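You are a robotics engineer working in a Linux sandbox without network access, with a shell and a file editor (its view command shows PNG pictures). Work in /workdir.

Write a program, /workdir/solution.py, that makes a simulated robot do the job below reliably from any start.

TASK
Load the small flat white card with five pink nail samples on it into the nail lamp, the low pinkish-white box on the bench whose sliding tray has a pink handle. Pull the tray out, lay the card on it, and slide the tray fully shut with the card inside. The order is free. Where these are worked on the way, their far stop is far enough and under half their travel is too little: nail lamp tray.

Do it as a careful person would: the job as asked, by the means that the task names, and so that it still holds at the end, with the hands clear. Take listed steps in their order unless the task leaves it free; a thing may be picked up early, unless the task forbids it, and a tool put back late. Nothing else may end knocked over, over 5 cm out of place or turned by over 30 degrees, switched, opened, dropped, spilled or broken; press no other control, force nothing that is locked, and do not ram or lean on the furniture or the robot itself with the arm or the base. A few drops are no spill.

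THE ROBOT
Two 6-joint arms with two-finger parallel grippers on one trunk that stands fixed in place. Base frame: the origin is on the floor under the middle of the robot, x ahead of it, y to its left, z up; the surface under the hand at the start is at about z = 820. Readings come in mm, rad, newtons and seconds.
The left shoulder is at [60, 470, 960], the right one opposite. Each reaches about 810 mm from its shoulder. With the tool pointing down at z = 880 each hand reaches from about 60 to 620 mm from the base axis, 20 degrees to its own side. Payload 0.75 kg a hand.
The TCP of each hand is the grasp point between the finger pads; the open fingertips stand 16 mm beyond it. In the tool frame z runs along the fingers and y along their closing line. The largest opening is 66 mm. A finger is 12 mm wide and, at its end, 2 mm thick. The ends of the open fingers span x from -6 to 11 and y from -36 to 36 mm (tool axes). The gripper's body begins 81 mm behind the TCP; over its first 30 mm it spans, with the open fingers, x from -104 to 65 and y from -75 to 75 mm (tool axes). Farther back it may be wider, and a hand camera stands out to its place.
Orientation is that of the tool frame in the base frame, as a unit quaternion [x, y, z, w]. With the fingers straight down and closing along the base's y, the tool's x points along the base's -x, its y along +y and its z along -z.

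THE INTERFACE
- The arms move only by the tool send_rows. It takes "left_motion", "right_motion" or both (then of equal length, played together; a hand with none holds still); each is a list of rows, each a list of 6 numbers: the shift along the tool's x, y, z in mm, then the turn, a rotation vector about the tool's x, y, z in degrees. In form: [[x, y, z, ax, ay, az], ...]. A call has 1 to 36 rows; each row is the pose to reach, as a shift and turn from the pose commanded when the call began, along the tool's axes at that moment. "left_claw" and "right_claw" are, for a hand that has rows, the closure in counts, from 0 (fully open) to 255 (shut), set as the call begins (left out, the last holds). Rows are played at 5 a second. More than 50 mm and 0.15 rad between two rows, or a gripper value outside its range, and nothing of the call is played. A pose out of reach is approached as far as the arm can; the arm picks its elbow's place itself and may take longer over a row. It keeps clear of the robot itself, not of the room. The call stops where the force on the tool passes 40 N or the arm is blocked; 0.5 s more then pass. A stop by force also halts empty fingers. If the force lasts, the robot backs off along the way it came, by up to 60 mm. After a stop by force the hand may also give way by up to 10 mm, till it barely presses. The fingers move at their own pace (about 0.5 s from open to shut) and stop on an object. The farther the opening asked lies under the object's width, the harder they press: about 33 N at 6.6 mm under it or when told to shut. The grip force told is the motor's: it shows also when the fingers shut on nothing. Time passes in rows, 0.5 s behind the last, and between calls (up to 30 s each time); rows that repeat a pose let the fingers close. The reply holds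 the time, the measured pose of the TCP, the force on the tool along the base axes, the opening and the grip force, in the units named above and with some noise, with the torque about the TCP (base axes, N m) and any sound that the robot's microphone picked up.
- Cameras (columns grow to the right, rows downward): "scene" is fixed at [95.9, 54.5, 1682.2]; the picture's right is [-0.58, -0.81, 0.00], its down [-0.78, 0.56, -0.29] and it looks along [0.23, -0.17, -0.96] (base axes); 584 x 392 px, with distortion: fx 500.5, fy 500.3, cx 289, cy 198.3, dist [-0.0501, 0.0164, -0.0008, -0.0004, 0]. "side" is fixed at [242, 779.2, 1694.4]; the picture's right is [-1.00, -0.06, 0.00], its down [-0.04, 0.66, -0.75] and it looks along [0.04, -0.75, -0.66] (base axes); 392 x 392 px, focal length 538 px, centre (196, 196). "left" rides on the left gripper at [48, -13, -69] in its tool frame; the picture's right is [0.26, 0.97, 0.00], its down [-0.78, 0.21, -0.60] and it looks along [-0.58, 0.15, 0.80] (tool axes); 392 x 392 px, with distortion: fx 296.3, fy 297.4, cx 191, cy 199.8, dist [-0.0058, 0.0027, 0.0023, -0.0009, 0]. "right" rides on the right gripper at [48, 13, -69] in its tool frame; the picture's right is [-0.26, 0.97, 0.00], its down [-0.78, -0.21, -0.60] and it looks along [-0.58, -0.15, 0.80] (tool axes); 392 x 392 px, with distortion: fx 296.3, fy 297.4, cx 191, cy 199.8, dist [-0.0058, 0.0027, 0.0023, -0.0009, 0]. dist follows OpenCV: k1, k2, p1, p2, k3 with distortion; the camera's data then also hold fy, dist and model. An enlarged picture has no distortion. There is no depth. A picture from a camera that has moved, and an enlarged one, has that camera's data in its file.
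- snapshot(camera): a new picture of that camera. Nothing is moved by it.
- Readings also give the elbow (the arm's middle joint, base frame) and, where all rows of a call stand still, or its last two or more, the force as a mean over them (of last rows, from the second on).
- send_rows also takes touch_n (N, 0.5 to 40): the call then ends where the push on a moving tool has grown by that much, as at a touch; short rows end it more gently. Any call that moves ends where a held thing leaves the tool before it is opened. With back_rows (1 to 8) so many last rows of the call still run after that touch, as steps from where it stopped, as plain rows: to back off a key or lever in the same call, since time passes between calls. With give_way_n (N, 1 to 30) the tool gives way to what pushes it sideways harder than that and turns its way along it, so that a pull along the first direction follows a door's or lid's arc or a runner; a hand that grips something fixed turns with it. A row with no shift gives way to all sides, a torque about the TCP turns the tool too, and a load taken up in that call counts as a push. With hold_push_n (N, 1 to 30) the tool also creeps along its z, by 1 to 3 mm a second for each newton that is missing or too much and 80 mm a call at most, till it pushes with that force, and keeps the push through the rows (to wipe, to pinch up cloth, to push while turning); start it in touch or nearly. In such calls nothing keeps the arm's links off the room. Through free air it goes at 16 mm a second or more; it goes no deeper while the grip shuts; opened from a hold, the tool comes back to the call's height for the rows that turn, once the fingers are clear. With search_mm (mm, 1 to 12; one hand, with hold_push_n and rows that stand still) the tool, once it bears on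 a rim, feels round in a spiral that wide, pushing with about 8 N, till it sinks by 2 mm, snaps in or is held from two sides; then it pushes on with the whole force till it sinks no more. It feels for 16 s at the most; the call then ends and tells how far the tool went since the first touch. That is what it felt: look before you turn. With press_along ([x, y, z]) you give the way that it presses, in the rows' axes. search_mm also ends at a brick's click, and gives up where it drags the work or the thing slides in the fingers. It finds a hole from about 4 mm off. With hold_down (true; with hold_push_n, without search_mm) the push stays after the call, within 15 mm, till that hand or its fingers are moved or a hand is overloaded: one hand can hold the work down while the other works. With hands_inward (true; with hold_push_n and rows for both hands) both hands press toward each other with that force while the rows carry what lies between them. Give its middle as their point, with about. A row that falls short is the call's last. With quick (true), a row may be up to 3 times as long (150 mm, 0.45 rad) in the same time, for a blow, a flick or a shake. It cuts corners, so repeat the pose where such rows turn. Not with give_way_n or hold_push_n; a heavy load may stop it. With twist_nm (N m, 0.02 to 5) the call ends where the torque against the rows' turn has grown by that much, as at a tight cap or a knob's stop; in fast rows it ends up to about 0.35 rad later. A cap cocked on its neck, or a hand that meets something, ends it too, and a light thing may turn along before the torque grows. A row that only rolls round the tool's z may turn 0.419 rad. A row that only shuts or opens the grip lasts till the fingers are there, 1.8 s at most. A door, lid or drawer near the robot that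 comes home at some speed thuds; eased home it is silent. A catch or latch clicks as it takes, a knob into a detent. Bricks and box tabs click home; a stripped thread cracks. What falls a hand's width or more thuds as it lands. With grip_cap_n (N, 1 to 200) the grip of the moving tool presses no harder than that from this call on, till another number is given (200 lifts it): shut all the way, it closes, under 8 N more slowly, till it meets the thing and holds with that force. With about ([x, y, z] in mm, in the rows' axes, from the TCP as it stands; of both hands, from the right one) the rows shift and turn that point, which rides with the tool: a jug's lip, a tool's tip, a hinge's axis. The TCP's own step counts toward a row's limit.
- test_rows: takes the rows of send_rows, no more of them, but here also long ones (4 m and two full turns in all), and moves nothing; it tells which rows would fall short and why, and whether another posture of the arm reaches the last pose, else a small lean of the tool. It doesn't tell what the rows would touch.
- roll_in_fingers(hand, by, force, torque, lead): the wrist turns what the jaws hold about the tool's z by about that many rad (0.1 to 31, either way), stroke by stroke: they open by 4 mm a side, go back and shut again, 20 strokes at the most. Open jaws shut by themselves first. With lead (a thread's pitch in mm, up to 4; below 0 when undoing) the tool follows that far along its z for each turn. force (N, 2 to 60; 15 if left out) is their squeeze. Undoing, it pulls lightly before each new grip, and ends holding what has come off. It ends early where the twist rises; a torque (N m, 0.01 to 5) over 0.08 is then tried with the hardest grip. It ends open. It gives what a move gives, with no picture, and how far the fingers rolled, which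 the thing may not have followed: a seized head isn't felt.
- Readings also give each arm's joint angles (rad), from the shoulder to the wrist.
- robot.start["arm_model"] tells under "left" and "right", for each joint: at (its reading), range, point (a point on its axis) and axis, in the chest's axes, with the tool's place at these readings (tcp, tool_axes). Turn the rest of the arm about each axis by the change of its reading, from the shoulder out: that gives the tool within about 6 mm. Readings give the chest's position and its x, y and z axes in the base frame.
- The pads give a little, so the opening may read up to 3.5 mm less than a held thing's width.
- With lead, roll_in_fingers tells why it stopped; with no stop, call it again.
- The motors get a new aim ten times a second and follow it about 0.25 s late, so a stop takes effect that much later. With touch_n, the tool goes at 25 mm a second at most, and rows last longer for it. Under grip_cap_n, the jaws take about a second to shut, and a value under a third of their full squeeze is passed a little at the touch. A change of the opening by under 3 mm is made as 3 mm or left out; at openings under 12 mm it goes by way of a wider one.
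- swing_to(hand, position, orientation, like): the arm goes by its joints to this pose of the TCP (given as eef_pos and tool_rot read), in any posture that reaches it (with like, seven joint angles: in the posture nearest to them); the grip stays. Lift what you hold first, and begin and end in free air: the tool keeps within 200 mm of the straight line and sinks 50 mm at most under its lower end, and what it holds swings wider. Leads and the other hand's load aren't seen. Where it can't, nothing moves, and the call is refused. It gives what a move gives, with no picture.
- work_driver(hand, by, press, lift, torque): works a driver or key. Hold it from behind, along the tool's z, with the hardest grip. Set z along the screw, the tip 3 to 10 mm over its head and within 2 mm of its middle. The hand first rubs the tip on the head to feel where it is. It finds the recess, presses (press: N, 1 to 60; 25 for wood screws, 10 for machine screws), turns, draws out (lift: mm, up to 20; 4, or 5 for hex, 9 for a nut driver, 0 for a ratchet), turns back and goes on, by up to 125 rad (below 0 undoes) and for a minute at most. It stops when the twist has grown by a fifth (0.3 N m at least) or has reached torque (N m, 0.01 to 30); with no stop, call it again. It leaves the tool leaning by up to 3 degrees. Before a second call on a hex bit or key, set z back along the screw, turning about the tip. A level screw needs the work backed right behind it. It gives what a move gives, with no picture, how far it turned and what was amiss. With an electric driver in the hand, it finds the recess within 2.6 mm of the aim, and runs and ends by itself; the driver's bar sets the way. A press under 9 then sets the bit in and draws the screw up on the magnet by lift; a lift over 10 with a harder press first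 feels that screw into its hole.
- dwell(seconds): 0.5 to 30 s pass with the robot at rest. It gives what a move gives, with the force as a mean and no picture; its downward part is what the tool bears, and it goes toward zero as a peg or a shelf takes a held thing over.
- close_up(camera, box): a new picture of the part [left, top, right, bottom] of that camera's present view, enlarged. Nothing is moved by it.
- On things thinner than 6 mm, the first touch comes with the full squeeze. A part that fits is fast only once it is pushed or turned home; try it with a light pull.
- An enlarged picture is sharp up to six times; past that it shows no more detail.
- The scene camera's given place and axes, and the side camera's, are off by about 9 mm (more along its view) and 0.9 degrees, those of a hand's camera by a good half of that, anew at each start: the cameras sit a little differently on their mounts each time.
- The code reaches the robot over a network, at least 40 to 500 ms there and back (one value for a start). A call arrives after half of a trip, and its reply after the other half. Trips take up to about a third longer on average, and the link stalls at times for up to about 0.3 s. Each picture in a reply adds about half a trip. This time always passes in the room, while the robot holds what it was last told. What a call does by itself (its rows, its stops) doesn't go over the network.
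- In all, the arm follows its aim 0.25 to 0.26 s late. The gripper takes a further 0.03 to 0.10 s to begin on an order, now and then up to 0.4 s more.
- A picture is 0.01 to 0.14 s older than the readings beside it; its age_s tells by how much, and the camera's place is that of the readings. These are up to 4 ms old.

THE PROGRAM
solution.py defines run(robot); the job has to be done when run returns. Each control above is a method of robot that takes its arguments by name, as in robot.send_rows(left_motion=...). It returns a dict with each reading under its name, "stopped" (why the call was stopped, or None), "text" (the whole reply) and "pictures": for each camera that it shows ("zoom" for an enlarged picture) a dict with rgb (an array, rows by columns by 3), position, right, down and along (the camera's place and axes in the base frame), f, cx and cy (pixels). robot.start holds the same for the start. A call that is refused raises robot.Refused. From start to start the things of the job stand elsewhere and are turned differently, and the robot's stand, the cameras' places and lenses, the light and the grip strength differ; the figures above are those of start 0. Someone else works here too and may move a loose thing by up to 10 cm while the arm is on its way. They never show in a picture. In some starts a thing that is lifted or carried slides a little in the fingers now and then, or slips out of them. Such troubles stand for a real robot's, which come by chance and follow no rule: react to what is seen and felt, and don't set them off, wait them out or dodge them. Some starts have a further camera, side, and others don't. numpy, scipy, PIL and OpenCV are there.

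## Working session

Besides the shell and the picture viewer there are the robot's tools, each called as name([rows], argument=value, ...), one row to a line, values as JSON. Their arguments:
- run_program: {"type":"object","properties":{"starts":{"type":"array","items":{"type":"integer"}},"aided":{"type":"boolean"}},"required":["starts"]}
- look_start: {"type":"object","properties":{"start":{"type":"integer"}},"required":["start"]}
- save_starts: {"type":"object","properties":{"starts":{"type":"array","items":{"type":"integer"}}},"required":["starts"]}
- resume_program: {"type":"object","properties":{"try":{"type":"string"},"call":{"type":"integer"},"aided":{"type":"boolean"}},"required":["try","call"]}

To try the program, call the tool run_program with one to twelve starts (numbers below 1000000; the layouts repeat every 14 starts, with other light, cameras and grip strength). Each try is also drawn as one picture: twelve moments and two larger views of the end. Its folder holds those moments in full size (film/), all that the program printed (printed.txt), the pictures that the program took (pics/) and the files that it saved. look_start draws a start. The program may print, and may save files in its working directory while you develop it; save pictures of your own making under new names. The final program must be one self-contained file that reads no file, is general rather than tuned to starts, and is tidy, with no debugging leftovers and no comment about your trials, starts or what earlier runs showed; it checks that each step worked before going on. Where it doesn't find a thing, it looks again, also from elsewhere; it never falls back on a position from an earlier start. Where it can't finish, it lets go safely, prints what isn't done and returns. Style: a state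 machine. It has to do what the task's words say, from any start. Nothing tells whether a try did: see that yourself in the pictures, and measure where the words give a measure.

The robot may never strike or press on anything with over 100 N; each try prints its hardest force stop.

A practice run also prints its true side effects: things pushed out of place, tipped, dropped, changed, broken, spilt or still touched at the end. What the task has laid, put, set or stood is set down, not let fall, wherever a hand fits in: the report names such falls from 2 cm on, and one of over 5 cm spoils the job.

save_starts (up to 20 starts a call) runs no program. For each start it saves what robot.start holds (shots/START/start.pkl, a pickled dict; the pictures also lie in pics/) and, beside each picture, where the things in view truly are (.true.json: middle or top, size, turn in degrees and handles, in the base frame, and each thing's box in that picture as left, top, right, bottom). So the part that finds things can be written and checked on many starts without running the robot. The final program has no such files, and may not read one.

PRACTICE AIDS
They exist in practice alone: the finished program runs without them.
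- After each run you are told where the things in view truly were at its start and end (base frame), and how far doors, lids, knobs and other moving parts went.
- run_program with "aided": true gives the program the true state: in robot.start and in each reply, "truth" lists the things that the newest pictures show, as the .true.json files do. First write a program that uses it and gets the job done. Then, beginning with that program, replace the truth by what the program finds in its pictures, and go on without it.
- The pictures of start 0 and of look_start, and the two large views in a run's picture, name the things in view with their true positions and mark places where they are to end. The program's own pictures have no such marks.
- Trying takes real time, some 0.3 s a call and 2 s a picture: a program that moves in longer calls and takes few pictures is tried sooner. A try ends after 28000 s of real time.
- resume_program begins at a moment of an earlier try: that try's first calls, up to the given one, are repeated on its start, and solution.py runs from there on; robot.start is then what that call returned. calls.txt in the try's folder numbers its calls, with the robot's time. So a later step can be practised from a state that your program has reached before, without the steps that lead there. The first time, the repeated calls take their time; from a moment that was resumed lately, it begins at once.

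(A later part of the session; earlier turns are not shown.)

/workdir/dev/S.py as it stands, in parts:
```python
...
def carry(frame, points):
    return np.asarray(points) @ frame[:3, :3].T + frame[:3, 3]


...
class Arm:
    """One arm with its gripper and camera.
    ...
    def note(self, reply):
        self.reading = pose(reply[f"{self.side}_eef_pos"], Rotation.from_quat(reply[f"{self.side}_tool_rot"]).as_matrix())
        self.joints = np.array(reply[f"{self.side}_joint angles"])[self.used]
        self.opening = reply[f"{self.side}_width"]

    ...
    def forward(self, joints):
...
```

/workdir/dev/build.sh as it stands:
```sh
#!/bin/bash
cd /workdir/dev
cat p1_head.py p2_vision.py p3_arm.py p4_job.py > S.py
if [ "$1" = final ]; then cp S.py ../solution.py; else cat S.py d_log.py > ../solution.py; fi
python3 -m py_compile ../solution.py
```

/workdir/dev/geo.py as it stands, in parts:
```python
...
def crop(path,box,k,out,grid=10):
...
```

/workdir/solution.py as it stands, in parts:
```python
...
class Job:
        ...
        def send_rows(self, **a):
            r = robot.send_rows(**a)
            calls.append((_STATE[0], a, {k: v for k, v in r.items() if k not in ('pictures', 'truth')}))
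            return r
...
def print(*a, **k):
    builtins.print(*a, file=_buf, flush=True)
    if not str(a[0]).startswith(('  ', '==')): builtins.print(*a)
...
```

```bash
cd /workdir/dev; cat d_log.py; cat rep.py; cat show.py; ls /workdir /workdir/runs
```

```text
# ======== development logging
import pickle
np.set_printoptions(precision=1, suppress=True, linewidth=200)
LOG = []
def _rpy(P):
    return np.degrees(Rotation.from_matrix(P[:3, :3]).as_euler('xyz'))
_send = Arm.send
def send(self, goal, step=FAST, claw=None, pause=1, **o):
    before = self.pose
    r = _send(self, goal, step, claw, pause, **o)
    d = difference(self.pose, goal)
    print('   send', self.side[0], 'tip', carry(goal, TIP), 'len %.0f' % np.linalg.norm(difference(before, goal)[:3]), 'left', d[:3], np.degrees(d[3:]), 'F', self.reply[self.side + '_wrist_force'], 'w', self.opening, 't', self.reply['time'], r or '', self.reply.get('sound', ''))
    return r
Arm.send = send
_note = Arm.note
def note(self, reply):
    self.reply = reply; _note(self, reply)
    for l in reply['text'].split('\n'):
        if ':' not in l or 'sound' in l or 'hear' in l: print('   TEXT', l)
Arm.note = note
_grip = Arm.grip
def grip(self, *a, **k):
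    _grip(self, *a, **k); print('   grip', self.side[0], a, self.opening, self.reply[self.side + '_grasp_force'])
Arm.grip = grip
_init = View.__init__
def init(self, picture):
    _init(self, picture); self.picture = picture; self.hidden = []
View.__init__ = init
_hide = View.hide
def hide(self, pts):
    self.hidden.append(pts); _hide(self, pts)
View.hide = hide
_fit = View.fit
def fit(self, parts, guess, *a):
    F = _fit(self, parts, guess, *a)
    name = next((k for k, v in globals().items() if k.endswith('_PARTS') and v is parts), 'other')
    entry = dict(picture=self.picture, pose=self.pose, hidden=self.hidden, name=name, parts=[tuple(p) for p in parts] if name == 'other' else None, guess=guess, args=a, fit=tuple(F))
    if _GROUP is None: _record(entry)
    else: _GROUP.append(entry)
    return F
_GROUP = None
def _record(e):
    P, s = e['fit']
    print('   fit#%d' % len(LOG), e['name'], '%.2f' % s, P[:3, 3], _rpy(P), 'moved', difference(e['guess'], P)[:3])
    LOG.append(e)
def _grouped(f):
    def g(self, *a):
        global _GROUP
        _GROUP = []
        r = f(self, *a)
        group, _GROUP = _GROUP, None
        e = max(group, key=lambda e: e['fit'][1])
        if f.__name__ == 'find': e['guess'] = a[1]; e['radius'] = a[2]
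        _record(e)
        return r
    return g
View.find = _grouped(View.find); View.travel = _grouped(View.travel)
View.fit = fit
_reg = Arm.register
def reg(self, *a):
    _reg(self, *a); print('   error', self.side[0], self.error[:3], np.degrees(self.error[3:]))
Arm.register = reg
_run = run
def run(robot):
    calls = []
    class Proxy:
        def __getattr__(self, k): return getattr(robot, k)
        def send_rows(self, **a):
            r = robot.send_rows(**a)
            calls.append((_STATE[0], a, {k: v for k, v in r.items() if k not in ('pictures', 'truth')}))
            return r
    try: _run(Proxy())
    finally:
        pickle.dump(LOG, open('log.pkl', 'wb')); pickle.dump((robot.start, calls), open('calls.pkl', 'wb'))
_STATE = ['']
def _truth(robot):
    t = robot.snapshot(camera='scene').get('truth')
    if not t: return ''
    t = {k['name']: k for k in t}; out = []
    if 'nail lamp' in t: out.append('lamp %s %s tilt %s' % (t['nail lamp']['centre'], t['nail lamp']['yaw'], t['nail lamp']['tilt']))
    if 'nail lamp tray' in t: out.append('tray %s' % t['nail lamp tray']['now'])
    if 'nail sample card' in t: out.append('card %s %s tilt %s' % (t['nail sample card']['centre'], t['nail sample card']['yaw'], t['nail sample card']['tilt']))
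    return ' | '.join(out)
def _wrap(name):
    f = getattr(Job, name)
    def g(self):
        print('==', name, _truth(self.robot) if 'truth' in self.robot.start else '')
        _STATE[0] = name
        r = f(self)
        if name == 'survey' and self.layout: print('   lamp', self.layout.lamp[:3, 3], '%.1f' % math.degrees(yaw_of(self.layout.lamp)), 'travel %.1f' % self.layout.travel, 'card', None if self.card is None else (self.card[:3, 3], round(math.degrees(yaw_of(self.card)))), self.loaded)
        if name == 'choose_grasp': print('   grasp', self.grasp.arm.side, 'lean %.0f' % math.degrees(math.acos(-self.grasp.tool[2, 2])), 'margin %.0f' % self.grasp.margin, self.to_bed)
        return r
    g.__name__ = name
    setattr(Job, name, g)
for _n in 'survey choose_grasp steady_lamp approach_handle take_handle pull_tray push_tray gauge_tray approach_card pick_card carry_card lay_card let_go drag_card search'.split():
    if hasattr(Job, _n): _wrap(_n)
_ch = Job.check_hold
def ch(self):
    _ch(self); H = inverse(self.grasp.tool @ self.held) ; print('   held off', H[:3, 3], _rpy(H), 'w', self.grasp.arm.opening)
Job.check_hold = ch
_hd = Arm.hold_down
def hd(self, f):
    b = self.pose; _hd(self, f); print('   hold', self.side[0], 'moved', difference(b, self.pose)[:3], 'tip', carry(self.pose, TIP), self.reply[self.side + '_wrist_force'], self.reply['stopped'], [l for l in self.reply['text'].split('\n') if not l.startswith(('left_', 'right_', 'chest', 'time'))])
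Arm.hold_down = hd
import builtins, io
_buf = open('log.txt', 'w')
def print(*a, **k):
    builtins.print(*a, file=_buf, flush=True)
    if not str(a[0]).startswith(('  ', '==')): builtins.print(*a)
MAX_SURVEYS = 7
import sys,re,glob
for d in sys.argv[1:]:
    print('#####',d)
    L=open(d+'/log.txt').read().split('\n')
    low=[l.split()[:3] for l in L if l.startswith('   fit') and 'other' not in l and 0.3<float(l.split()[2])<0.85]
    for l in L:
        if l.startswith('== ') and l.split()[1] in('survey','lay_card','let_go') or l.startswith(('   lamp','   grasp','   TEXT','   hold')) or (l and not l.startswith(('  ','=='))):
            print(re.sub(r' +',' ',re.sub(r'\["\w+ joints.*|array|\(|\)','',l))[:150])
    print(' low fits',' '.join(f'{a[3:]}{b[0]}{c}' for a,b,c in low))
import pickle,sys
import S; from S import *; from dbg import *
LOG=pickle.load(open(sys.argv[1]+'/log.pkl','rb')); tiles=[]
for i in sys.argv[2:]:
    e=LOG[int(i)]; v=View(e['picture']); v.pose=e['pose']
    parts=getattr(S,e['name']) if e['name']!='other' else [Part(*p) for p in e['parts']]
    im=draw(S,v,e['picture']['rgb'],[(parts,e['fit'][0])]); cv2.putText(im,f"#{i} {e['fit'][1]:.2f}",(3,12),0,.45,(0,255,255)); tiles.append(im)
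sheet(tiles,'../pics/a.png',4 if max(t.shape[1] for t in tiles)<400 else 3)
/workdir:
__pycache__
dev
pics
runs
shots
solution.py
start0
summ.py

/workdir/runs:
003_start0
004_start0
005_start0
006_start0
007_start0
008_start0
009_start0
010_start1
010_start11
010_start8
011_start10
011_start2
011_start27
011_start7
```

```bash
cd /workdir/runs; ls 011_start27 011_start27/film; grep -n '' 011_start27/log.txt | sed -n '/lay_card/,$p' | cut -c1-230 | sed 's/  */ /g' | head -90
```

```text
011_start27:
calls.pkl
calls.txt
film
film.png
log.pkl
log.txt
pics
printed.txt
solution.py

011_start27/film:
00_0s.png
01_10s.png
02_29s.png
03_45s.png
04_64s.png
05_79s.png
06_100s.png
07_117s.png
08_130s.png
09_154s.png
10_187s.png
11_213s.png
110:== lay_card lamp [621.0, -3.0, 864.0] -90.0 tilt 0 | tray 115.0 | card [489.0, -10.0, 851.0] -146.0 tilt 3
111: send r tip [493.2 -16.9 833.7] len 19 left [ 1.2 -2.5 -3.4] [-0.2 -0. -0. ] F [-0.7, 0.5, 6.5] w 44.5 t 118.1 
112:== let_go lamp [621.0, -3.0, 864.0] -90.0 tilt 0 | tray 115.0 | card [489.0, -8.0, 835.0] -146.0 tilt 1
113: grip r (0,) 65.8 0.0
114: send r tip [490.9 -12.6 862.5] len 25 left [ 0.8 3.8 14.6] [ 1.2 -0.9 0.5] F [-4.0, -3.4, -8.6] w 66.0 t 122.2 
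115: send r tip [490.9 -12.6 862.5] len 15 left [-1.9 0.3 2.2] [0.2 0.1 0.1] F [-0.5, -1.8, -8.7] w 66.0 t 123.7 
116: send r tip [480.3 -21.9 952.3] len 93 left [2.2 0.9 0.7] [ 0. 0. -0.1] F [0.0, -1.1, -9.4] w 66.0 t 125.8 
117: send r tip [ 200.1 -510. 1064.8] len 577 left [6.2 4.8 0.6] [-2.2 1.7 0.5] F [3.4, 0.8, -6.2] w 66.0 t 129.6 
118:== survey tray 114.6 | card [492.0, -13.0, 835.0] -145.0 tilt 0
119: fit#28 LAMP_PARTS 1.00 [540.8 -15.5 813.4] [-0. 0. 2.5] moved [ 0.8 -4.5 -6.6]
120: fit#29 HANDLE_PARTS 1.00 [426. -20.6 813.4] [-0.1 0.3 2.5] moved [ 0.1 -0.1 0. ]
121: fit#30 CARD_PARTS 1.00 [496.9 -20.4 828. ] [-0. -0. 35.2] moved [0.4 1.1 8. ]
122: lamp [539.9 -15. 820. ] 2.5 travel 114.0 card (array([496.5, -20.1, 832. ]), 35) True
123:== steady_lamp tray 114.6 | card [492.0, -13.0, 835.0] -145.0 tilt 0
124: send l tip [496. 42. 978.7] len 553 left [ 0.3 1.3 17. ] [-1.2 -1.4 -0.1] F [-11.5, 13.5, -2.0] w 66.0 t 138.3 
125: send l tip [496. 42. 978.7] len 17 left [ 0.6 -2.3 6.1] [-0.5 -0.6 0.1] F [11.6, -16.3, -1.3] w 66.0 t 139.3 
126: fit#31 LAMP_PARTS 0.96 [528.3 -3.7 822.1] [0.2 5. 5.9] moved [-11.6 11.4 2.1]
127: error l [ 0.6 -9.1 -5.9] [ 0.2 -5. -3.4]
128: send l tip [543.8 7.9 966.6] len 54 left [ 0.8 0.5 -7.4] [0.8 0.3 0. ] F [-16.6, 16.7, -5.0] w 66.0 t 142.5 
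129: send l tip [543.8 7.9 966.6] len 7 left [-1.2 0.1 0.6] [-0.3 -0.1 0.1] F [-17.0, 16.3, -3.9] w 66.0 t 143.6 
130: fit#32 LAMP_PARTS 0.97 [545. -16. 814.7] [-0.8 -1.3 0.4] moved [ 5.1 -1. -5.3]
131: error l [ -1.8 -10.7 -0.1] [ 1. -3.7 -1.3]
132: grip l (255,) 0.0 24.3
133: send l tip [636.8 57.3 949.5] len 109 left [-0.6 -0.8 1.2] [ 0.2 -0.2 -0.1] F [-18.2, 12.2, -2.3] w 0.0 t 148.3 
134: send l tip [636.8 57.3 921.5] len 27 left [ 1.6 -0.7 1. ] [-0.2 -0.3 0. ] F [-3.4, 3.8, 3.5] w 0.0 t 149.6 
135: hold l moved [ 3.2 -4.7 -9.8] tip [638.9 52.9 911.2] [11.0, -6.9, 16.2] None ["left joints allow a turn about the tool's z of: [2.967, -2.967]"]
136:== approach_handle lamp [627.0, -7.0, 864.0] -88.0 tilt 0 | tray 114.6 | card [495.0, -14.0, 835.0] -146.0 tilt 0
137: send r tip [335.8 -24. 927.6] len 526 left [-2.4 -0.4 8. ] [ 0.9 -0.5 -0.2] F [-5.0, -17.7, -1.3] w 66.0 t 158.2 
138: fit#33 HANDLE_PARTS 1.00 [420.6 -5.7 818.2] [2.7 3.6 0.6] moved [-5.4 14.4 -1.8]
139: error r [ -1.4 -12.5 -3.5] [-2.6 -3.7 2. ]
140: send r tip [373.5 -22.3 893. ] len 45 left [ 2.3 1.1 -0.6] [0.4 0.1 0.1] F [-8.0, -16.3, 0.2] w 66.0 t 159.8 
141: fit#34 HANDLE_PARTS 1.00 [425. -21. 817.7] [0.1 0.2 2.5] moved [-0.9 -1. -2.3]
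142: error r [ -0.7 -11.5 -1.4] [-2.6 -3.9 2. ]
143:== push_tray lamp [627.0, -7.0, 864.0] -88.0 tilt 0 | tray 114.6 | card [495.0, -14.0, 835.0] -146.0 tilt 0
144: send r tip [388.8 -21.7 860.8] len 39 left [ 1.8 -0.6 -0.4] [ 0. -0.2 -0.1] F [0.1, -0.5, 5.7] w 66.0 t 161.8 
145: fit#35 HANDLE_PARTS 1.00 [423.6 -18.9 818. ] [ 0.2 -2. 2.6] moved [-2.4 1.2 -2. ]
146: error r [ 3.6 -12.4 2.2] [-2.8 -1.9 2. ]
147: grip r (255,) 0.0 25.8
148: send r tip [413. -20.6 841.5] len 31 left [-2.7 -0.9 -1.7] [-0.1 0.1 0. ] F [-6.1, -12.5, 3.9] w 0.0 t 166.3 
149: send r tip [413. -20.6 841.5] len 3 left [ 0.4 -1.3 0.2] [-0.3 0. 0.1] F [6.2, 12.0, -1.9] w 0.0 t 167.5 
150: send r tip [520.9 -15.9 841.5] len 108 left [2.5 0.2 3. ] [ 0.4 -0.6 -0.2] F [-16.9, -21.7, 2.6] w 0.0 t 171.7 
151: send r tip [520.9 -15.9 841.5] len 4 left [ 0.2 -0. 1.2] [0.2 0.1 0.1] F [-15.5, -21.3, 2.9] w 0.0 t 172.8 
152: send r tip [536.9 -15.2 841.5] len 16 left [ 4.6 -1.6 3.7] [ 0.2 -0.4 0.3] F [-22.5, -23.7, 2.1] w 0.0 t 175.6 
153: send r tip [536.9 -15.2 841.5] len 6 left [ 2.5 -3. 1.5] [ 0.1 -0.2 -0.5] F [-2.0, 5.6, -4.0] w 0.0 t 177.5 
154:== let_go lamp [629.0, -7.0, 864.0] -88.0 tilt 0 | tray -0.0 | card [639.0, -21.0, 835.0] -145.0 tilt 0
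155: send r tip [514.3 -13. 868.6] len 35 left [-8.6 8.1 9.9] [0.5 0. 0.8] F [16.6, 22.0, -6.8] w 0.0 t 180.0 
156: send r tip [514.3 -13. 868.6] len 15 left [ 1.5 -0.8 -1.7] [ 0.2 0.1 -0.2] F [6.0, 7.0, -8.3] w 0.0 t 181.4 
157: send r tip [481. -13.8 941.9] len 78 left [-0.2 -3.1 -5.5] [-0.6 0.3 -0.1] F [15.2, 21.9, -2.2] w 0.0 t 183.3 
158: send r tip [ 200.1 -510. 1064.8] len 589 left [-0.6 4. 1.3] [-1.9 -0.7 0.2] F [3.3, 0.6, -9.0] w 0.0 t 187.4 
159: grip r (0,) 65.7 0.0
160: send l tip [638.9 52.9 941.2] len 30 left [ 4. -0.3 22.3] [-1.2 -2.1 0.2] F [-14.2, 9.6, -4.6] w 0.0 t 191.7 
161: send l tip [638.9 52.9 941.2] len 23 left [-0.5 -1.1 14.9] [-0.8 -0.9 -0.3] F [-3.1, 1.6, -7.4] w 0.0 t 193.5 
162: send l tip [638.9 52.9 941.2] len 15 left [-1.2 0.1 0.1] [ 0.3 0.1 -0.3] F [27.0, -18.1, 0.4] w 0.0 t 195.0 
163: send l tip [612.9 72.3 971.2] len 45 left [ 1.2 -0.9 3.1] [-0.3 -0.5 0. ] F [22.1, -15.5, 1.1] w 0.0 t 196.5 
164: send l tip [ 200.1 510. 1064.8] len 590 left [ 1.1 -4.8 -3.7] [1.3 3. 0. ] F [8.5, 1.5, 5.4] w 0.0 t 200.5 
165: grip l (0,) 66.0 0.1
166:== survey tray 0.0 | card [639.0, -21.0, 835.0] -145.0 tilt 0
167: fit#36 LAMP_PARTS 0.99 [545.5 -17.7 813.3] [-0. 0. 2.7] moved [-0.5 -3.7 -6.7]
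168: fit#37 HANDLE_PARTS 0.99 [544.6 -17.4 813.3] [-0. 0.6 2.8] moved [-1. 0.3 0. ]
169: fit#38 CARD_PARTS 0.16 [577.4 39.5 824.7] [ 0. 0. -87.] moved [-7.6 1. 4.7]
170: fit#39 CARD_PARTS 0.13 [ 701.4 -469.1 793.2] [ 0. 0. -57.] moved [ 11.4 -11.1 -26.8]
171: fit#40 CARD_PARTS 0.26 [690.2 62.6 825. ] [-0. -0. 2.7] moved [0.2 1.6 5. ]
172: fit#41 CARD_PARTS 0.04 [611.2 -81.7 820.6] [-0. 0. 6.] moved [ 2.2 -6.2 0.6]
173: fit#42 LAMP_PARTS 0.98 [544.8 -21. 827.1] [0. 0. 0.9] moved [-10.2 -7. 7.1]
174: fit#43 HANDLE_PARTS 1.00 [539. -24.7 827.1] [-0.1 0.2 1. ] moved [-5.8 -3.7 0. ]
175: fit#44 CARD_PARTS 0.06 [580.6 -2.3 812.2] [-0. 0. 75.3] moved [ 7.6 4.2 -7.8]
176: fit#45 CARD_PARTS 0.20 [579.7 497.4 816.5] [ 0. 0. -38.6] moved [-6.8 -4.6 -3.5]
177: fit#46 CARD_PARTS 0.08 [257.8 286.6 823.9] [ -0. 0. -91.4] moved [-0.2 0.6 3.9]
178: fit#47 CARD_PARTS 0.24 [ 128.7 -327.3 976.5] [ 0.1 -0. -90.7] moved [-93.3 -23.8 156.5]
179:Done: the card is in the lamp and the tray is shut.
180: lamp [544.6 -17.3 820. ] 2.7 travel 0.0 card None True
```

View /workdir/runs/011_start27/film.png

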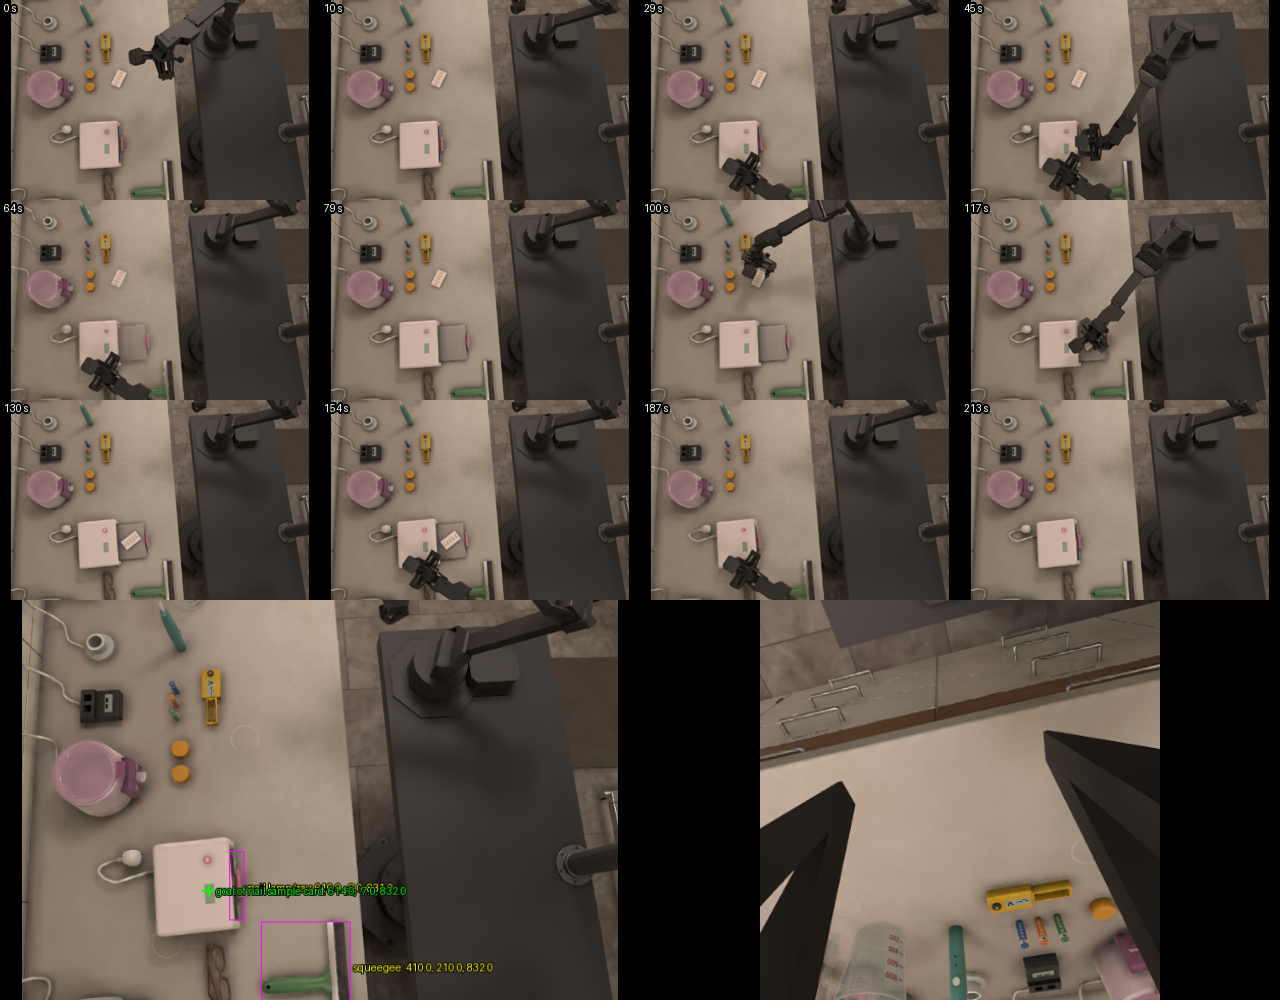

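```bash
cd /workdir/runs; cat 011_start27/printed.txt; tail -40 011_start27/calls.txt | cut -c1-200; ls 011_start27/pics | tail -30; grep '^==' 011_start27/log.txt
```

```text
Done: the card is in the lamp and the tray is shut.
107 154.4 s snapshot
108 158.2 s send_rows
109 158.3 s snapshot
110 159.8 s send_rows
111 160.0 s snapshot
112 160.2 s snapshot
113 161.8 s send_rows
114 161.9 s snapshot
115 164.3 s send_rows
116 166.3 s send_rows
117 167.5 s send_rows
118 171.7 s send_rows
119 172.8 s send_rows
120 175.6 s send_rows
121 177.5 s send_rows
122 177.7 s snapshot
123 180.0 s send_rows
124 181.4 s send_rows
125 183.3 s send_rows
126 187.4 s send_rows
127 189.6 s send_rows
128 191.7 s send_rows
129 193.5 s send_rows
130 195.0 s send_rows
131 196.5 s send_rows
132 200.5 s send_rows
133 202.8 s send_rows
134 202.9 s snapshot
135 203.2 s snapshot
136 204.2 s close_up
137 207.5 s close_up
138 207.8 s close_up
139 208.0 s close_up
140 208.3 s close_up
141 208.5 s snapshot
142 209.5 s close_up
143 212.4 s close_up
144 212.7 s close_up
145 212.9 s close_up
146 213.2 s close_up
130_right.json
130_right.png
139_scene.json
139_scene.png
153_scene.json
153_scene.png
154_scene.json
154_scene.png
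155_zoom.json
155_zoom.png
156_zoom.json
156_zoom.png
157_zoom.json
157_zoom.png
158_zoom.json
158_zoom.png
159_zoom.json
159_zoom.png
160_side.json
160_side.png
161_zoom.json
161_zoom.png
162_zoom.json
162_zoom.png
163_zoom.json
163_zoom.png
164_zoom.json
164_zoom.png
165_zoom.json
165_zoom.png
== survey lamp [620.0, 0.0, 864.0] -90.0 tilt 0 | tray 0.0 | card [538.0, -304.0, 823.0] -117.0 tilt 0
== choose_grasp tray 0.0 | card [538.0, -304.0, 823.0] -117.0 tilt 0
== steady_lamp tray 0.0 | card [538.0, -304.0, 823.0] -117.0 tilt 0
== approach_handle lamp [622.0, -1.0, 864.0] -90.0 tilt 0 | tray 0.0 | card [538.0, -304.0, 823.0] -117.0 tilt 0
== take_handle lamp [622.0, -1.0, 864.0] -90.0 tilt 0 | tray 0.0 | card [538.0, -304.0, 823.0] -117.0 tilt 0
== pull_tray lamp [622.0, -1.0, 864.0] -90.0 tilt 0 | tray -0.0 | card [538.0, -304.0, 823.0] -117.0 tilt 0
== let_go lamp [621.0, -3.0, 864.0] -90.0 tilt 0 | tray 115.0 | card [538.0, -304.0, 823.0] -117.0 tilt 0
== survey tray 115.0 | card [538.0, -304.0, 823.0] -117.0 tilt 0
== choose_grasp tray 115.0 | card [538.0, -304.0, 823.0] -117.0 tilt 0
== gauge_tray tray 115.0 | card [538.0, -304.0, 823.0] -117.0 tilt 0
== approach_card lamp [621.0, -3.0, 864.0] -90.0 tilt 0 | tray 115.0 | card [538.0, -304.0, 823.0] -117.0 tilt 0
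== pick_card tray 115.0 | card [538.0, -304.0, 823.0] -117.0 tilt 0
== carry_card tray 115.0 | card [540.0, -307.0, 853.0] -117.0 tilt 0
== lay_card lamp [621.0, -3.0, 864.0] -90.0 tilt 0 | tray 115.0 | card [489.0, -10.0, 851.0] -146.0 tilt 3
== let_go lamp [621.0, -3.0, 864.0] -90.0 tilt 0 | tray 115.0 | card [489.0, -8.0, 835.0] -146.0 tilt 1
== survey tray 114.6 | card [492.0, -13.0, 835.0] -145.0 tilt 0
== steady_lamp tray 114.6 | card [492.0, -13.0, 835.0] -145.0 tilt 0
== approach_handle lamp [627.0, -7.0, 864.0] -88.0 tilt 0 | tray 114.6 | card [495.0, -14.0, 835.0] -146.0 tilt 0
== push_tray lamp [627.0, -7.0, 864.0] -88.0 tilt 0 | tray 114.6 | card [495.0, -14.0, 835.0] -146.0 tilt 0
== let_go lamp [629.0, -7.0, 864.0] -88.0 tilt 0 | tray -0.0 | card [639.0, -21.0, 835.0] -145.0 tilt 0
== survey tray 0.0 | card [639.0, -21.0, 835.0] -145.0 tilt 0
```

```bash
cd /workdir/dev; cat > mkprobe.py <<'EOF'
import pickle,sys
start,calls=pickle.load(open(sys.argv[1]+'/calls.pkl','rb'))
t0,t1=float(sys.argv[2]),float(sys.argv[3])
sel=[a for s,a,r in calls if t0<r['time']<=t1]
src='CALLS='+repr(sel)+'''
def T(robot):
    t={k['name']:k for k in robot.snapshot(camera='scene')['truth']}
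    print([ (n,t[n].get('centre'),t[n].get('yaw'),t[n].get('tilt'),t[n].get('now')) for n in ('nail lamp','nail lamp tray','nail sample card') if n in t])
def run(robot):
    T(robot)
    for a in CALLS:
        r=robot.send_rows(**a); print(r['time'],r['right_eef_pos'],r['left_eef_pos'],r.get('sound')); T(robot)
'''
open('../solution.py','w').write(src)
print(len(sel))
EOF
python3 mkprobe.py ../runs/011_start27 164.5 178
```

```text
6
```

resume_program(try="011_start27", call=115, aided=true)

```text
start 27: the program ran to its end; ended at 179 s after 13 calls; force stops 0; side effects: nail lamp is still touched; nail lamp tray is still touched; picture: runs/012_start27/film.png
truly, at the start (base frame, mm): nail lamp tray middle [601.0, 0.0, 831.0], slid to 0.0 (shut 0.0, open 115.0); nail sample card middle [538.0, -304.0, 823.0], turned -117.0 degrees; nail lamp bed top [605.0, 0.0, 832.0], turned -90.0 degrees; glass cleaner spray trigger middle [448.0, 393.0, 1045.0], turned to -0.0 degrees (shut 0.0, open 20.0); glass cleaner spray middle [480.0, 375.0, 955.0], turned -30.0 degrees; nail lamp start button middle [585.0, -50.0, 909.0], slid to -0.0 (shut 0.0, open 2.0); wax tablet middle [670.0, -270.0, 829.0], turned -90.0 degrees; battery tester middle [595.0, -457.0, 829.0], turned -90.0 degrees; wax tablet middle [670.0, -330.0, 829.0], turned -90.0 degrees; nail lamp middle [620.0, 0.0, 864.0], turned -90.0 degrees; battery tester test button middle [595.0, -514.0, 839.0], slid to -0.0 (shut 0.0, open 2.0)
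truly, at the end (base frame, mm): nail lamp tray middle [611.0, -8.0, 831.0], slid to -0.0 (shut 0.0, open 115.0); nail sample card middle [640.0, -21.0, 835.0], turned -145.0 degrees; nail lamp middle [630.0, -7.0, 864.0], turned -87.0 degrees; nail lamp start button middle [597.0, -59.0, 909.0], slid to -0.0 (shut 0.0, open 2.0); folded glasses middle [600.0, 180.0, 841.0], turned -82.0 degrees; nail lamp cord middle [794.0, -50.0, 836.0]; nail lamp plug middle [780.0, -81.0, 836.0], turned 92.0 degrees; squeegee middle [410.0, 210.0, 832.0], turned 90.0 degrees; mouth guard middle [684.0, 293.0, 826.0], turned -60.0 degrees; tap aerator middle [600.0, 330.0, 827.0], turned -90.0 degrees; wax tablet middle [670.0, -270.0, 829.0], turned -90.0 degrees; nails drawer middle [554.0, 197.0, 621.0], slid to 0.0 (shut 0.0, open 495.0); ultrasonic cleaner middle [828.0, 310.0, 875.0], turned -90.0 degrees; ultrasonic cleaner lid middle [848.0, 310.0, 937.0], turned to -0.0 degrees (shut 0.0, open 100.0); wax warmer dial middle [753.0, -260.0, 860.0], turned to 0.0 degrees (shut 0.0, open 160.0); glass cleaner spray middle [480.0, 375.0, 955.0], turned -30.0 degrees
truly, parts that move: nail lamp tray slides from 0 (shut) to 115 (open) mm: 0 at the start, 0 to 115 on the way, -0 at the end; glass cleaner spray trigger turns from 0 (shut) to 20 (open) degrees: -0 at the start, -0 to -0 on the way, -0 at the end; nail lamp start button slides from 0 (shut) to 2 (open) mm: -0 at the start, -0 to -0 on the way, -0 at the end; battery tester test button slides from 0 (shut) to 2 (open) mm: -0 at the start, -0 to -0 on the way, -0 at the end; nails drawer slides from 0 (shut) to 495 (open) mm: 0 at the start, 0 to 0 on the way, 0 at the end; wax warmer dial turns from 0 (shut) to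 160 (open) degrees: 0 at the start, 0 to 0 on the way, 0 at the end; ultrasonic cleaner lid turns from 0 (shut) to 100 (open) degrees: -0 at the start, -0 to -0 on the way, -0 at the end; dental drawer slides from 0 (shut) to 495 (open) mm: 0 at the start, 0 to 0 on the way, 0 at the end
[('nail lamp', [627.0, -7.0, 864.0], -88.0, 0, None), ('nail lamp tray', [493.0, -11.0, 831.0], None, None, 114.6), ('nail sample card', [495.0, -14.0, 835.0], -146.0, 0, None)]
166.5 [403.3, -6.8, 854.3] [632.1, 68.8, 924.0] None
[('nail lamp', [627.0, -7.0, 864.0], -88.0, 0, None), ('nail lamp tray', [493.0, -11.0, 831.0], None, None, 114.6), ('nail sample card', [523.0, -25.0, 835.0], -145.0, 0, None)]
167.8 [399.3, -8.1, 850.6] [632.2, 68.8, 924.0] None
[('nail lamp', [627.0, -7.0, 864.0], -88.0, 0, None), ('nail lamp tray', [493.0, -11.0, 831.0], None, None, 114.6), ('nail sample card', [523.0, -25.0, 835.0], -145.0, 0, None)]
172.3 [505.0, -4.7, 849.5] [632.0, 68.7, 924.0] None
[('nail lamp', [627.0, -7.0, 864.0], -88.0, 0, None), ('nail lamp tray', [594.0, -8.0, 831.0], None, None, 14.1), ('nail sample card', [623.0, -22.0, 835.0], -145.0, 0, None)]
173.6 [507.6, -4.1, 851.8] [632.0, 68.7, 924.0] None
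[('nail lamp', [627.0, -7.0, 864.0], -88.0, 0, None), ('nail lamp tray', [597.0, -8.0, 831.0], None, None, 11.1), ('nail sample card', [626.0, -22.0, 835.0], -145.0, 0, None)]
176.7 [519.4, -1.3, 849.2] [631.9, 68.7, 924.0] None
[('nail lamp', [627.0, -7.0, 864.0], -88.0, 0, None), ('nail lamp tray', [608.0, -8.0, 831.0], None, None, -0.0), ('nail sample card', [637.0, -21.0, 835.0], -145.0, 0, None)]
178.7 [522.2, -0.1, 853.7] [631.9, 68.6, 923.9] None
[('nail lamp', [630.0, -7.0, 864.0], -87.0, 0, None), ('nail lamp tray', [611.0, -8.0, 831.0], None, None, -0.0), ('nail sample card', [640.0, -21.0, 835.0], -145.0, 0, None)]
```

```bash
cd /workdir/dev; ./build.sh; python3 show.py ../runs/011_start27 33 34 35; cat mont.py dbg.py; ls ../runs/012_start27/pics; python3 - <<'EOF'
import json,glob
for s in list(range(12))+[27]:
    for c in ('scene','side'):
        for f in glob.glob(f'/workdir/shots/{s}/pics/000_{c}.json'):
            j=json.load(open(f)); print(s,c,[round(x) for x in j['position']],round(j['f']),end=' | ')
    print()
EOF
```

```text
import sys
from PIL import Image, ImageDraw
def mont(files,out,cols=3,size=None):
    ims=[Image.open(f).convert('RGB') for f in files]
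    if size: ims=[i.resize((int(i.width*size/i.height),size),Image.LANCZOS) for i in ims]
    w=max(i.width for i in ims); h=max(i.height for i in ims)
    rows=(len(ims)+cols-1)//cols
    W=Image.new('RGB',(w*cols,h*rows))
    for k,(i,f) in enumerate(zip(ims,files)):
        ImageDraw.Draw(i).text((3,3),f[-34:],fill=(0,255,0))
        W.paste(i,(w*(k%cols),h*(k//cols)))
    W.save(out)
if __name__=='__main__':
    mont(sys.argv[4:],sys.argv[1],int(sys.argv[2]),int(sys.argv[3]) or None)
import cv2, numpy as np
def draw(S,view,rgb,items,k=1):
    im=cv2.resize((255*(rgb[:,:,::-1]/255.)**.8).astype(np.uint8),None,fx=k,fy=k,interpolation=cv2.INTER_CUBIC)
    for parts,frame in items:
        for part in parts:
            P,N=view.outline(part,frame)
            if len(P):
                for q in view.project(S.carry(frame,P)): cv2.circle(im,tuple(int(round((v+.5)*k-.5)) for v in q),0 if k==1 else 1,(0,255,0),-1)
    return im
def sheet(tiles,out,cols=4):
    h=max(t.shape[0] for t in tiles); w=max(t.shape[1] for t in tiles)
    W=np.zeros((h*((len(tiles)+cols-1)//cols),w*min(cols,len(tiles)),3),np.uint8)
    for i,t in enumerate(tiles): W[h*(i//cols):h*(i//cols)+t.shape[0],w*(i%cols):w*(i%cols)+t.shape[1]]=t
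    cv2.imwrite(out,W)
141_scene.json
141_scene.png
143_scene.json
143_scene.png
145_scene.json
145_scene.png
147_scene.json
147_scene.png
149_scene.json
149_scene.png
151_scene.json
151_scene.png
153_scene.json
153_scene.png
0 scene [96, 54, 1682] 500 | 0 side [242, 779, 1694] 538 | 
1 scene [185, 464, 1876] 500 | 1 side [-82, 941, 1436] 408 | 
2 scene [201, 58, 1675] 500 | 2 side [375, -629, 1412] 496 | 
3 scene [176, 222, 1883] 500 | 3 side [-114, -298, 1583] 382 | 
4 scene [294, 52, 1934] 500 | 4 side [413, -554, 1604] 364 | 
5 scene [283, -341, 1671] 493 | 5 side [422, 416, 1500] 538 | 
6 scene [344, -325, 1645] 483 | 6 side [-296, 1182, 1335] 538 | 
7 scene [78, -36, 1701] 444 | 7 side [178, -620, 1465] 538 | 
8 scene [111, -2, 1632] 498 | 8 side [400, -533, 1415] 538 | 
9 scene [258, 74, 1663] 500 | 9 side [-145, 566, 1696] 538 | 
10 scene [115, 128, 1618] 500 | 10 side [399, -591, 1330] 538 | 
11 scene [144, -53, 1635] 474 | 11 side [415, 797, 1675] 538 | 
27 scene [382, 64, 1958] 500 | 27 side [-179, -404, 1510] 370 | 
```

View /workdir/pics/a.png

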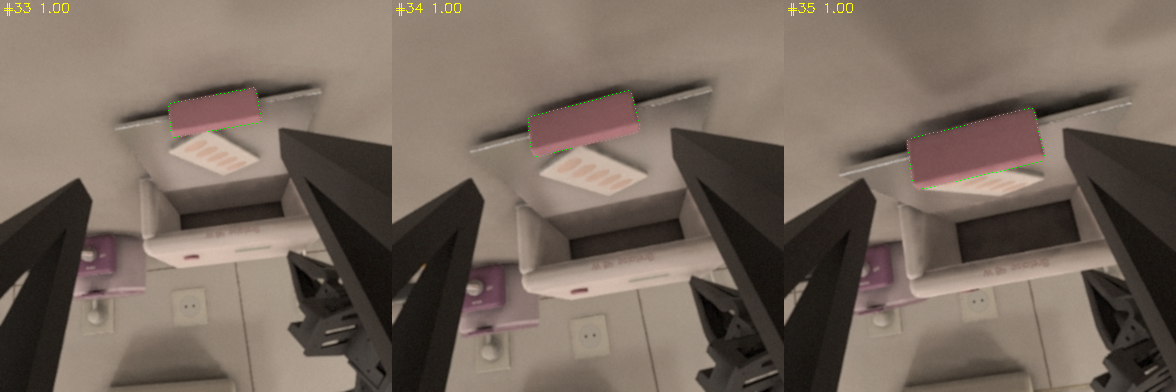

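```bash
cd /workdir/dev; python3 - <<'EOF'
from PIL import Image
import glob
fs=['../runs/012_start27/pics/141_scene.png','../runs/012_start27/pics/145_scene.png']
ims=[Image.open(f).crop((100,160,340,392)).resize((600,580),Image.LANCZOS) for f in fs]
W=Image.new('RGB',(1200,580))
for i,im in enumerate(ims): W.paste(im,(600*i,0))
W.save('../pics/a.png')
EOF
```

```text
(no output)
```

View /workdir/pics/a.png

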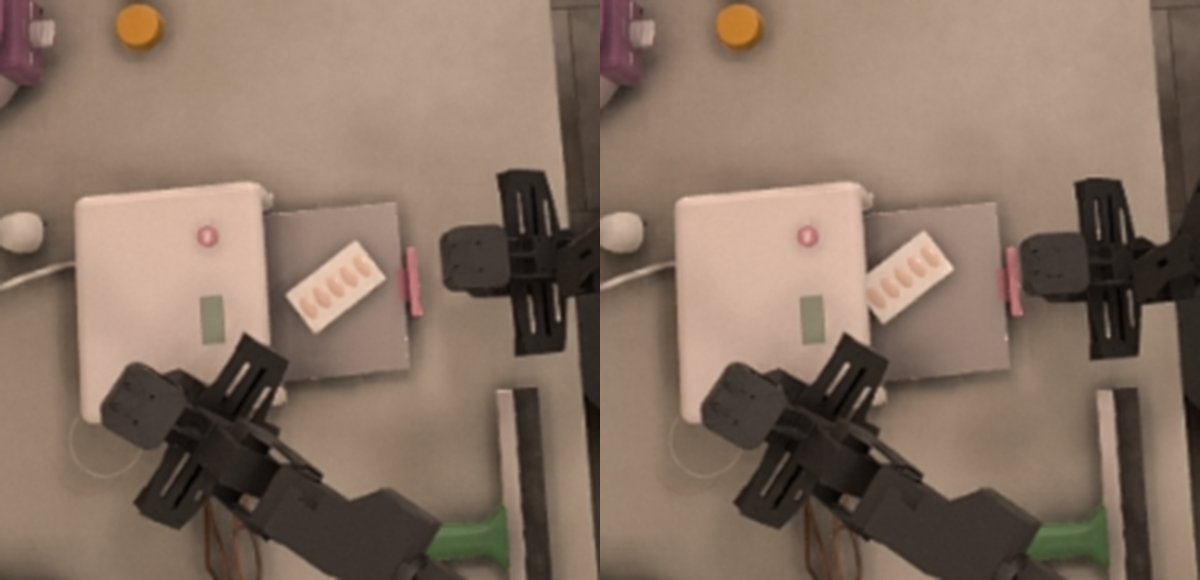

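```bash
cd /workdir/dev; cat > an4.py <<'EOF'
import pickle,glob,sys
from S import *
np.set_printoptions(precision=2,suppress=True,linewidth=200)
class R: pass
rows=[]
for d in sorted(glob.glob('../runs/011*')):
    start,calls=pickle.load(open(d+'/calls.pkl','rb'))
    r=R(); r.start=start
    arms={s:Arm(r,s) for s in('left','right')}
    for st,a,rep in calls:
        s='left' if 'left_motion' in a else 'right'
        arm=arms[s]; arm.note(rep)
        J=arm.forward(arm.joints)[1]
        F=np.r_[rep[s+'_wrist_force'],np.array(rep[s+'_wrist_torque'])*1000]
        tau=J.T@F/1000
        spare=arm.length-np.linalg.norm(carry(arm.reading,arm.wrist_in_tool)-arm.shoulder)
        rows.append((d[-7:],st,s,spare,np.linalg.norm(F[:3]),tau,arm.joints.copy(),rep['stopped']))
for lo,hi in((0,15),(15,25),(25,35),(35,50),(50,70),(70,100),(100,150),(150,600)):
    x=[r for r in rows if lo<=r[3]<hi and r[1] not in('pull_tray','push_tray')]
    if x: print(lo,hi,len(x),'F max %.0f p90 %.0f'%(max(r[4] for r in x),np.percentile([r[4] for r in x],90)),'tau p90',np.percentile(np.abs([r[5] for r in x]),90,axis=0))
for r in rows:
    if r[7] or r[4]>30: print(r[0],r[1],r[2],'spare %.0f F %.0f'%r[3:5],r[5],r[6],r[7])
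EOF
python3 an4.py; python3 rep.py ../runs/011_start2 | cut -c1-170
```

```text
0 15 17 F max 40 p90 37 tau p90 [1.55 6.32 7.25 0.19 6.39 0.04]
15 25 19 F max 36 p90 31 tau p90 [0.77 5.48 7.44 0.18 5.13 0.09]
25 35 45 F max 37 p90 32 tau p90 [2.13 5.61 7.64 0.34 5.54 0.09]
35 50 34 F max 33 p90 29 tau p90 [2.73 4.92 7.11 0.68 5.08 0.08]
50 70 24 F max 31 p90 28 tau p90 [2.42 2.95 6.09 0.57 4.93 0.08]
70 100 60 F max 26 p90 21 tau p90 [2.21 4.44 5.87 0.74 4.02 0.09]
100 150 48 F max 23 p90 20 tau p90 [2.15 4.44 5.95 0.74 3.65 0.08]
150 600 68 F max 17 p90 14 tau p90 [0.67 1.81 4.1  0.57 2.55 0.08]
start10 steady_lamp right spare 5 F 32 [ 0.51  3.41  5.74 -0.01  5.59 -0.04] [ 0.7   0.96  0.45  0.01  1.15 -0.04] None
start10 steady_lamp right spare 14 F 40 [ 0.25 -2.4  -6.92  0.   -6.43 -0.  ] [ 0.7   0.93  0.62  0.01  1.02 -0.05] None
start10 let_go right spare 36 F 33 [-0.31 -0.94 -6.32  0.03 -5.08  0.04] [ 0.71  0.72  0.89  0.01  0.88 -0.04] None
start10 carry_card right spare 8 F 35 [-1.41  4.4   7.17 -0.07  6.43 -0.02] [ 0.98  1.04  0.54 -0.15  1.29  0.44] None
start10 carry_card right spare 12 F 35 [ 0.58 -3.16 -6.79 -0.11 -6.36 -0.02] [ 0.98  1.03  0.59 -0.15  1.26  0.44] None
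start10 push_tray right spare 29 F 30 [-1.56  1.76  5.59  0.99  4.95 -0.05] [ 1.11  1.01  0.82 -0.83  1.04  1.38] None
start10 push_tray right spare 23 F 32 [-0.97  1.66  5.5   1.02  5.31 -0.02] [ 1.08  1.05  0.74 -0.81  1.05  1.33] None
start10 push_tray right spare 22 F 35 [-0.79  2.42  6.24  1.23  5.65 -0.06] [ 1.08  1.06  0.73 -0.8   1.05  1.32] None
start10 let_go right spare 30 F 32 [ 3.68  0.11 -5.07 -0.3  -6.12  0.03] [ 1.1   0.98  0.83 -0.82  1.07  1.35] None
start10 let_go right spare 32 F 32 [ 3.79  0.61 -4.62 -0.5  -5.32 -0.08] [ 1.12  0.95  0.85 -0.82  1.06  1.36] None
_start2 steady_lamp left spare 17 F 36 [ 0.68  3.97  7.52  0.08  5.89 -0.03] [0.62 0.86 0.68 0.   0.91 0.01] None
_start2 steady_lamp left spare 28 F 37 [-0.2  -1.45 -6.78  0.08 -5.46  0.09] [ 0.62  0.85  0.81 -0.    0.79  0.01] None
_start2 take_handle right spare 33 F 31 [-3.57  1.81  5.99  0.54  5.23 -0.03] [ 0.94  0.99  0.86 -0.75  0.94  1.33] None
_start2 let_go left spare 28 F 32 [-0.03  0.19 -4.81  0.14 -4.13  0.09] [0.62 0.85 0.8  0.01 0.71 0.  ] None
_start2 let_go left spare 51 F 31 [ 0.27 -0.5  -6.14  0.06 -4.36  0.01] [0.62 0.67 1.02 0.01 0.67 0.  ] None
_start2 carry_card right spare 33 F 31 [ 0.01  4.11  7.98  0.11  5.72 -0.03] [ 0.82  0.89  0.86 -0.03  1.08  0.26] None
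_start2 let_go right spare 28 F 35 [ 0.04 -2.79 -7.67  0.04 -6.26  0.07] [ 0.82  0.89  0.81 -0.02  1.13  0.26] None
_start2 steady_lamp left spare 29 F 32 [-1.61  3.37  7.38 -0.09  5.55 -0.06] [ 0.81  0.71  0.82 -0.18  0.95  0.3 ] None
_start2 steady_lamp left spare 14 F 27 [ 0.32 -3.93 -5.92  0.14 -4.41  0.04] [ 0.62  0.95  0.63 -0.02  0.9   0.04] stopped in row 3 (left hand): the force on the tool passed its limit at 40 N (the readings are from after the stop); the commanded pose is now the measured one
_start2 let_go left spare 8 F 37 [-0.09  3.94  6.9  -0.09  6.2  -0.  ] [ 0.62  0.95  0.52 -0.02  1.    0.04] None
_start2 let_go left spare 14 F 34 [-0.67  4.53  7.39 -0.1   5.83  0.05] [ 0.62  0.89  0.63 -0.02  0.98  0.04] stopped in row 3 (left hand): the force on the tool passed its limit at 40 N (the readings are from after the stop); the commanded pose is now the measured one
_start2 steady_lamp left spare 39 F 31 [-0.34  2.71  7.11  0.13  5.07 -0.03] [ 0.79  0.69  0.92 -0.15  0.85  0.25] None
_start2 steady_lamp left spare 14 F 37 [-0.    3.35  7.03 -0.02  5.97 -0.02] [ 0.62  0.89  0.62 -0.02  0.93  0.03] None
_start2 push_tray right spare 41 F 31 [-0.97  1.61  6.25  1.01  4.8  -0.08] [ 0.94  0.95  0.94 -0.75  0.9   1.32] None
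_start2 let_go left spare 22 F 34 [-0.31  3.99  7.42 -0.03  5.42 -0.01] [ 0.62  0.88  0.73 -0.02  0.81  0.03] None
_start2 let_go left spare 42 F 32 [-0.14  0.18 -5.76  0.02 -4.91  0.06] [ 0.62  0.73  0.94 -0.03  0.75  0.03] None
start27 carry_card right spare 29 F 31 [-0.91  3.3   7.33 -0.02  5.63 -0.01] [ 0.84  0.89  0.82 -0.07  1.11  0.32] None
start27 push_tray right spare 42 F 33 [-0.24  2.08  6.81  1.3   5.05 -0.02] [ 0.96  0.94  0.94 -0.75  0.89  1.35] None
start27 let_go left spare 34 F 33 [-0.46 -0.04 -5.25  0.03 -4.14  0.06] [ 0.6   0.81  0.86  0.06  0.67 -0.  ] None
_start7 steady_lamp right spare 18 F 31 [ 0.66  3.03  6.27 -0.04  5.06 -0.07] [ 0.68  0.87  0.68  0.05  0.94 -0.19] None
##### ../runs/011_start2
== survey lamp [620.0, 0.0, 864.0] -90.0 tilt 0 | tray 0.0 | card [390.0, -181.0, 823.0] 175.0 tilt 0
 lamp [534.2 4.5 820. ] 0.1 travel 0.0 card [ 393.1, -177.5, 820. ], -5 False
 grasp right lean 20 margin 29 True
 hold l moved [ 6.5 -6.9 -14.5] tip [642.2 65.4 910.3] [7.3, -5.5, 14.3] None 
== let_go lamp [627.0, -5.0, 864.0] -90.0 tilt 0 | tray 114.6 | card [390.0, -181.0, 823.0] 175.0 tilt 0
== survey tray 114.8 | card [390.0, -181.0, 823.0] 175.0 tilt 0
 lamp [538.4 1.7 820. ] 0.5 travel 114.1 card [ 393.1, -177.4, 820. ], -5 False
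 grasp right lean 20 margin 29 True
== lay_card lamp [624.0, -2.0, 864.0] -89.0 tilt 0 | tray 114.8 | card [490.0, -12.0, 847.0] -146.0 tilt 3
== let_go lamp [624.0, -2.0, 864.0] -89.0 tilt 0 | tray 114.8 | card [493.0, -9.0, 835.0] -146.0 tilt 1
== survey tray 114.8 | card [496.0, -16.0, 835.0] -143.0 tilt 0
 lamp [541.7 -4.7 820. ] 2.8 travel 114.3 card [498. , -11.5, 832. ], 37 True
steady_lamp: the left arm was stopped
== let_go lamp [627.0, -5.0, 864.0] -87.0 tilt 0 | tray 114.8 | card [496.0, -16.0, 835.0] -143.0 tilt 0
== survey tray 114.8 | card [496.0, -16.0, 835.0] -143.0 tilt 0
 lamp [541.8 -4.7 820. ] 2.7 travel 114.5 card [498. , -11.5, 832. ], 37 True
 hold l moved [ 4.6 -3.3 -8.5] tip [644.1 64.8 909.4] [16.3, -12.5, 18.4] None 
 TEXT heard: thud
== let_go lamp [634.0, -8.0, 864.0] -88.0 tilt 0 | tray -0.0 | card [617.0, -13.0, 835.0] -143.0 tilt 0
== survey tray 0.0 | card [615.0, -12.0, 835.0] -143.0 tilt 0
Done: the card is in the lamp and the tray is shut.
 lamp [546.8 -6.3 820. ] 2.9 travel 0.1 card None True
 low fits #33C0.84
```

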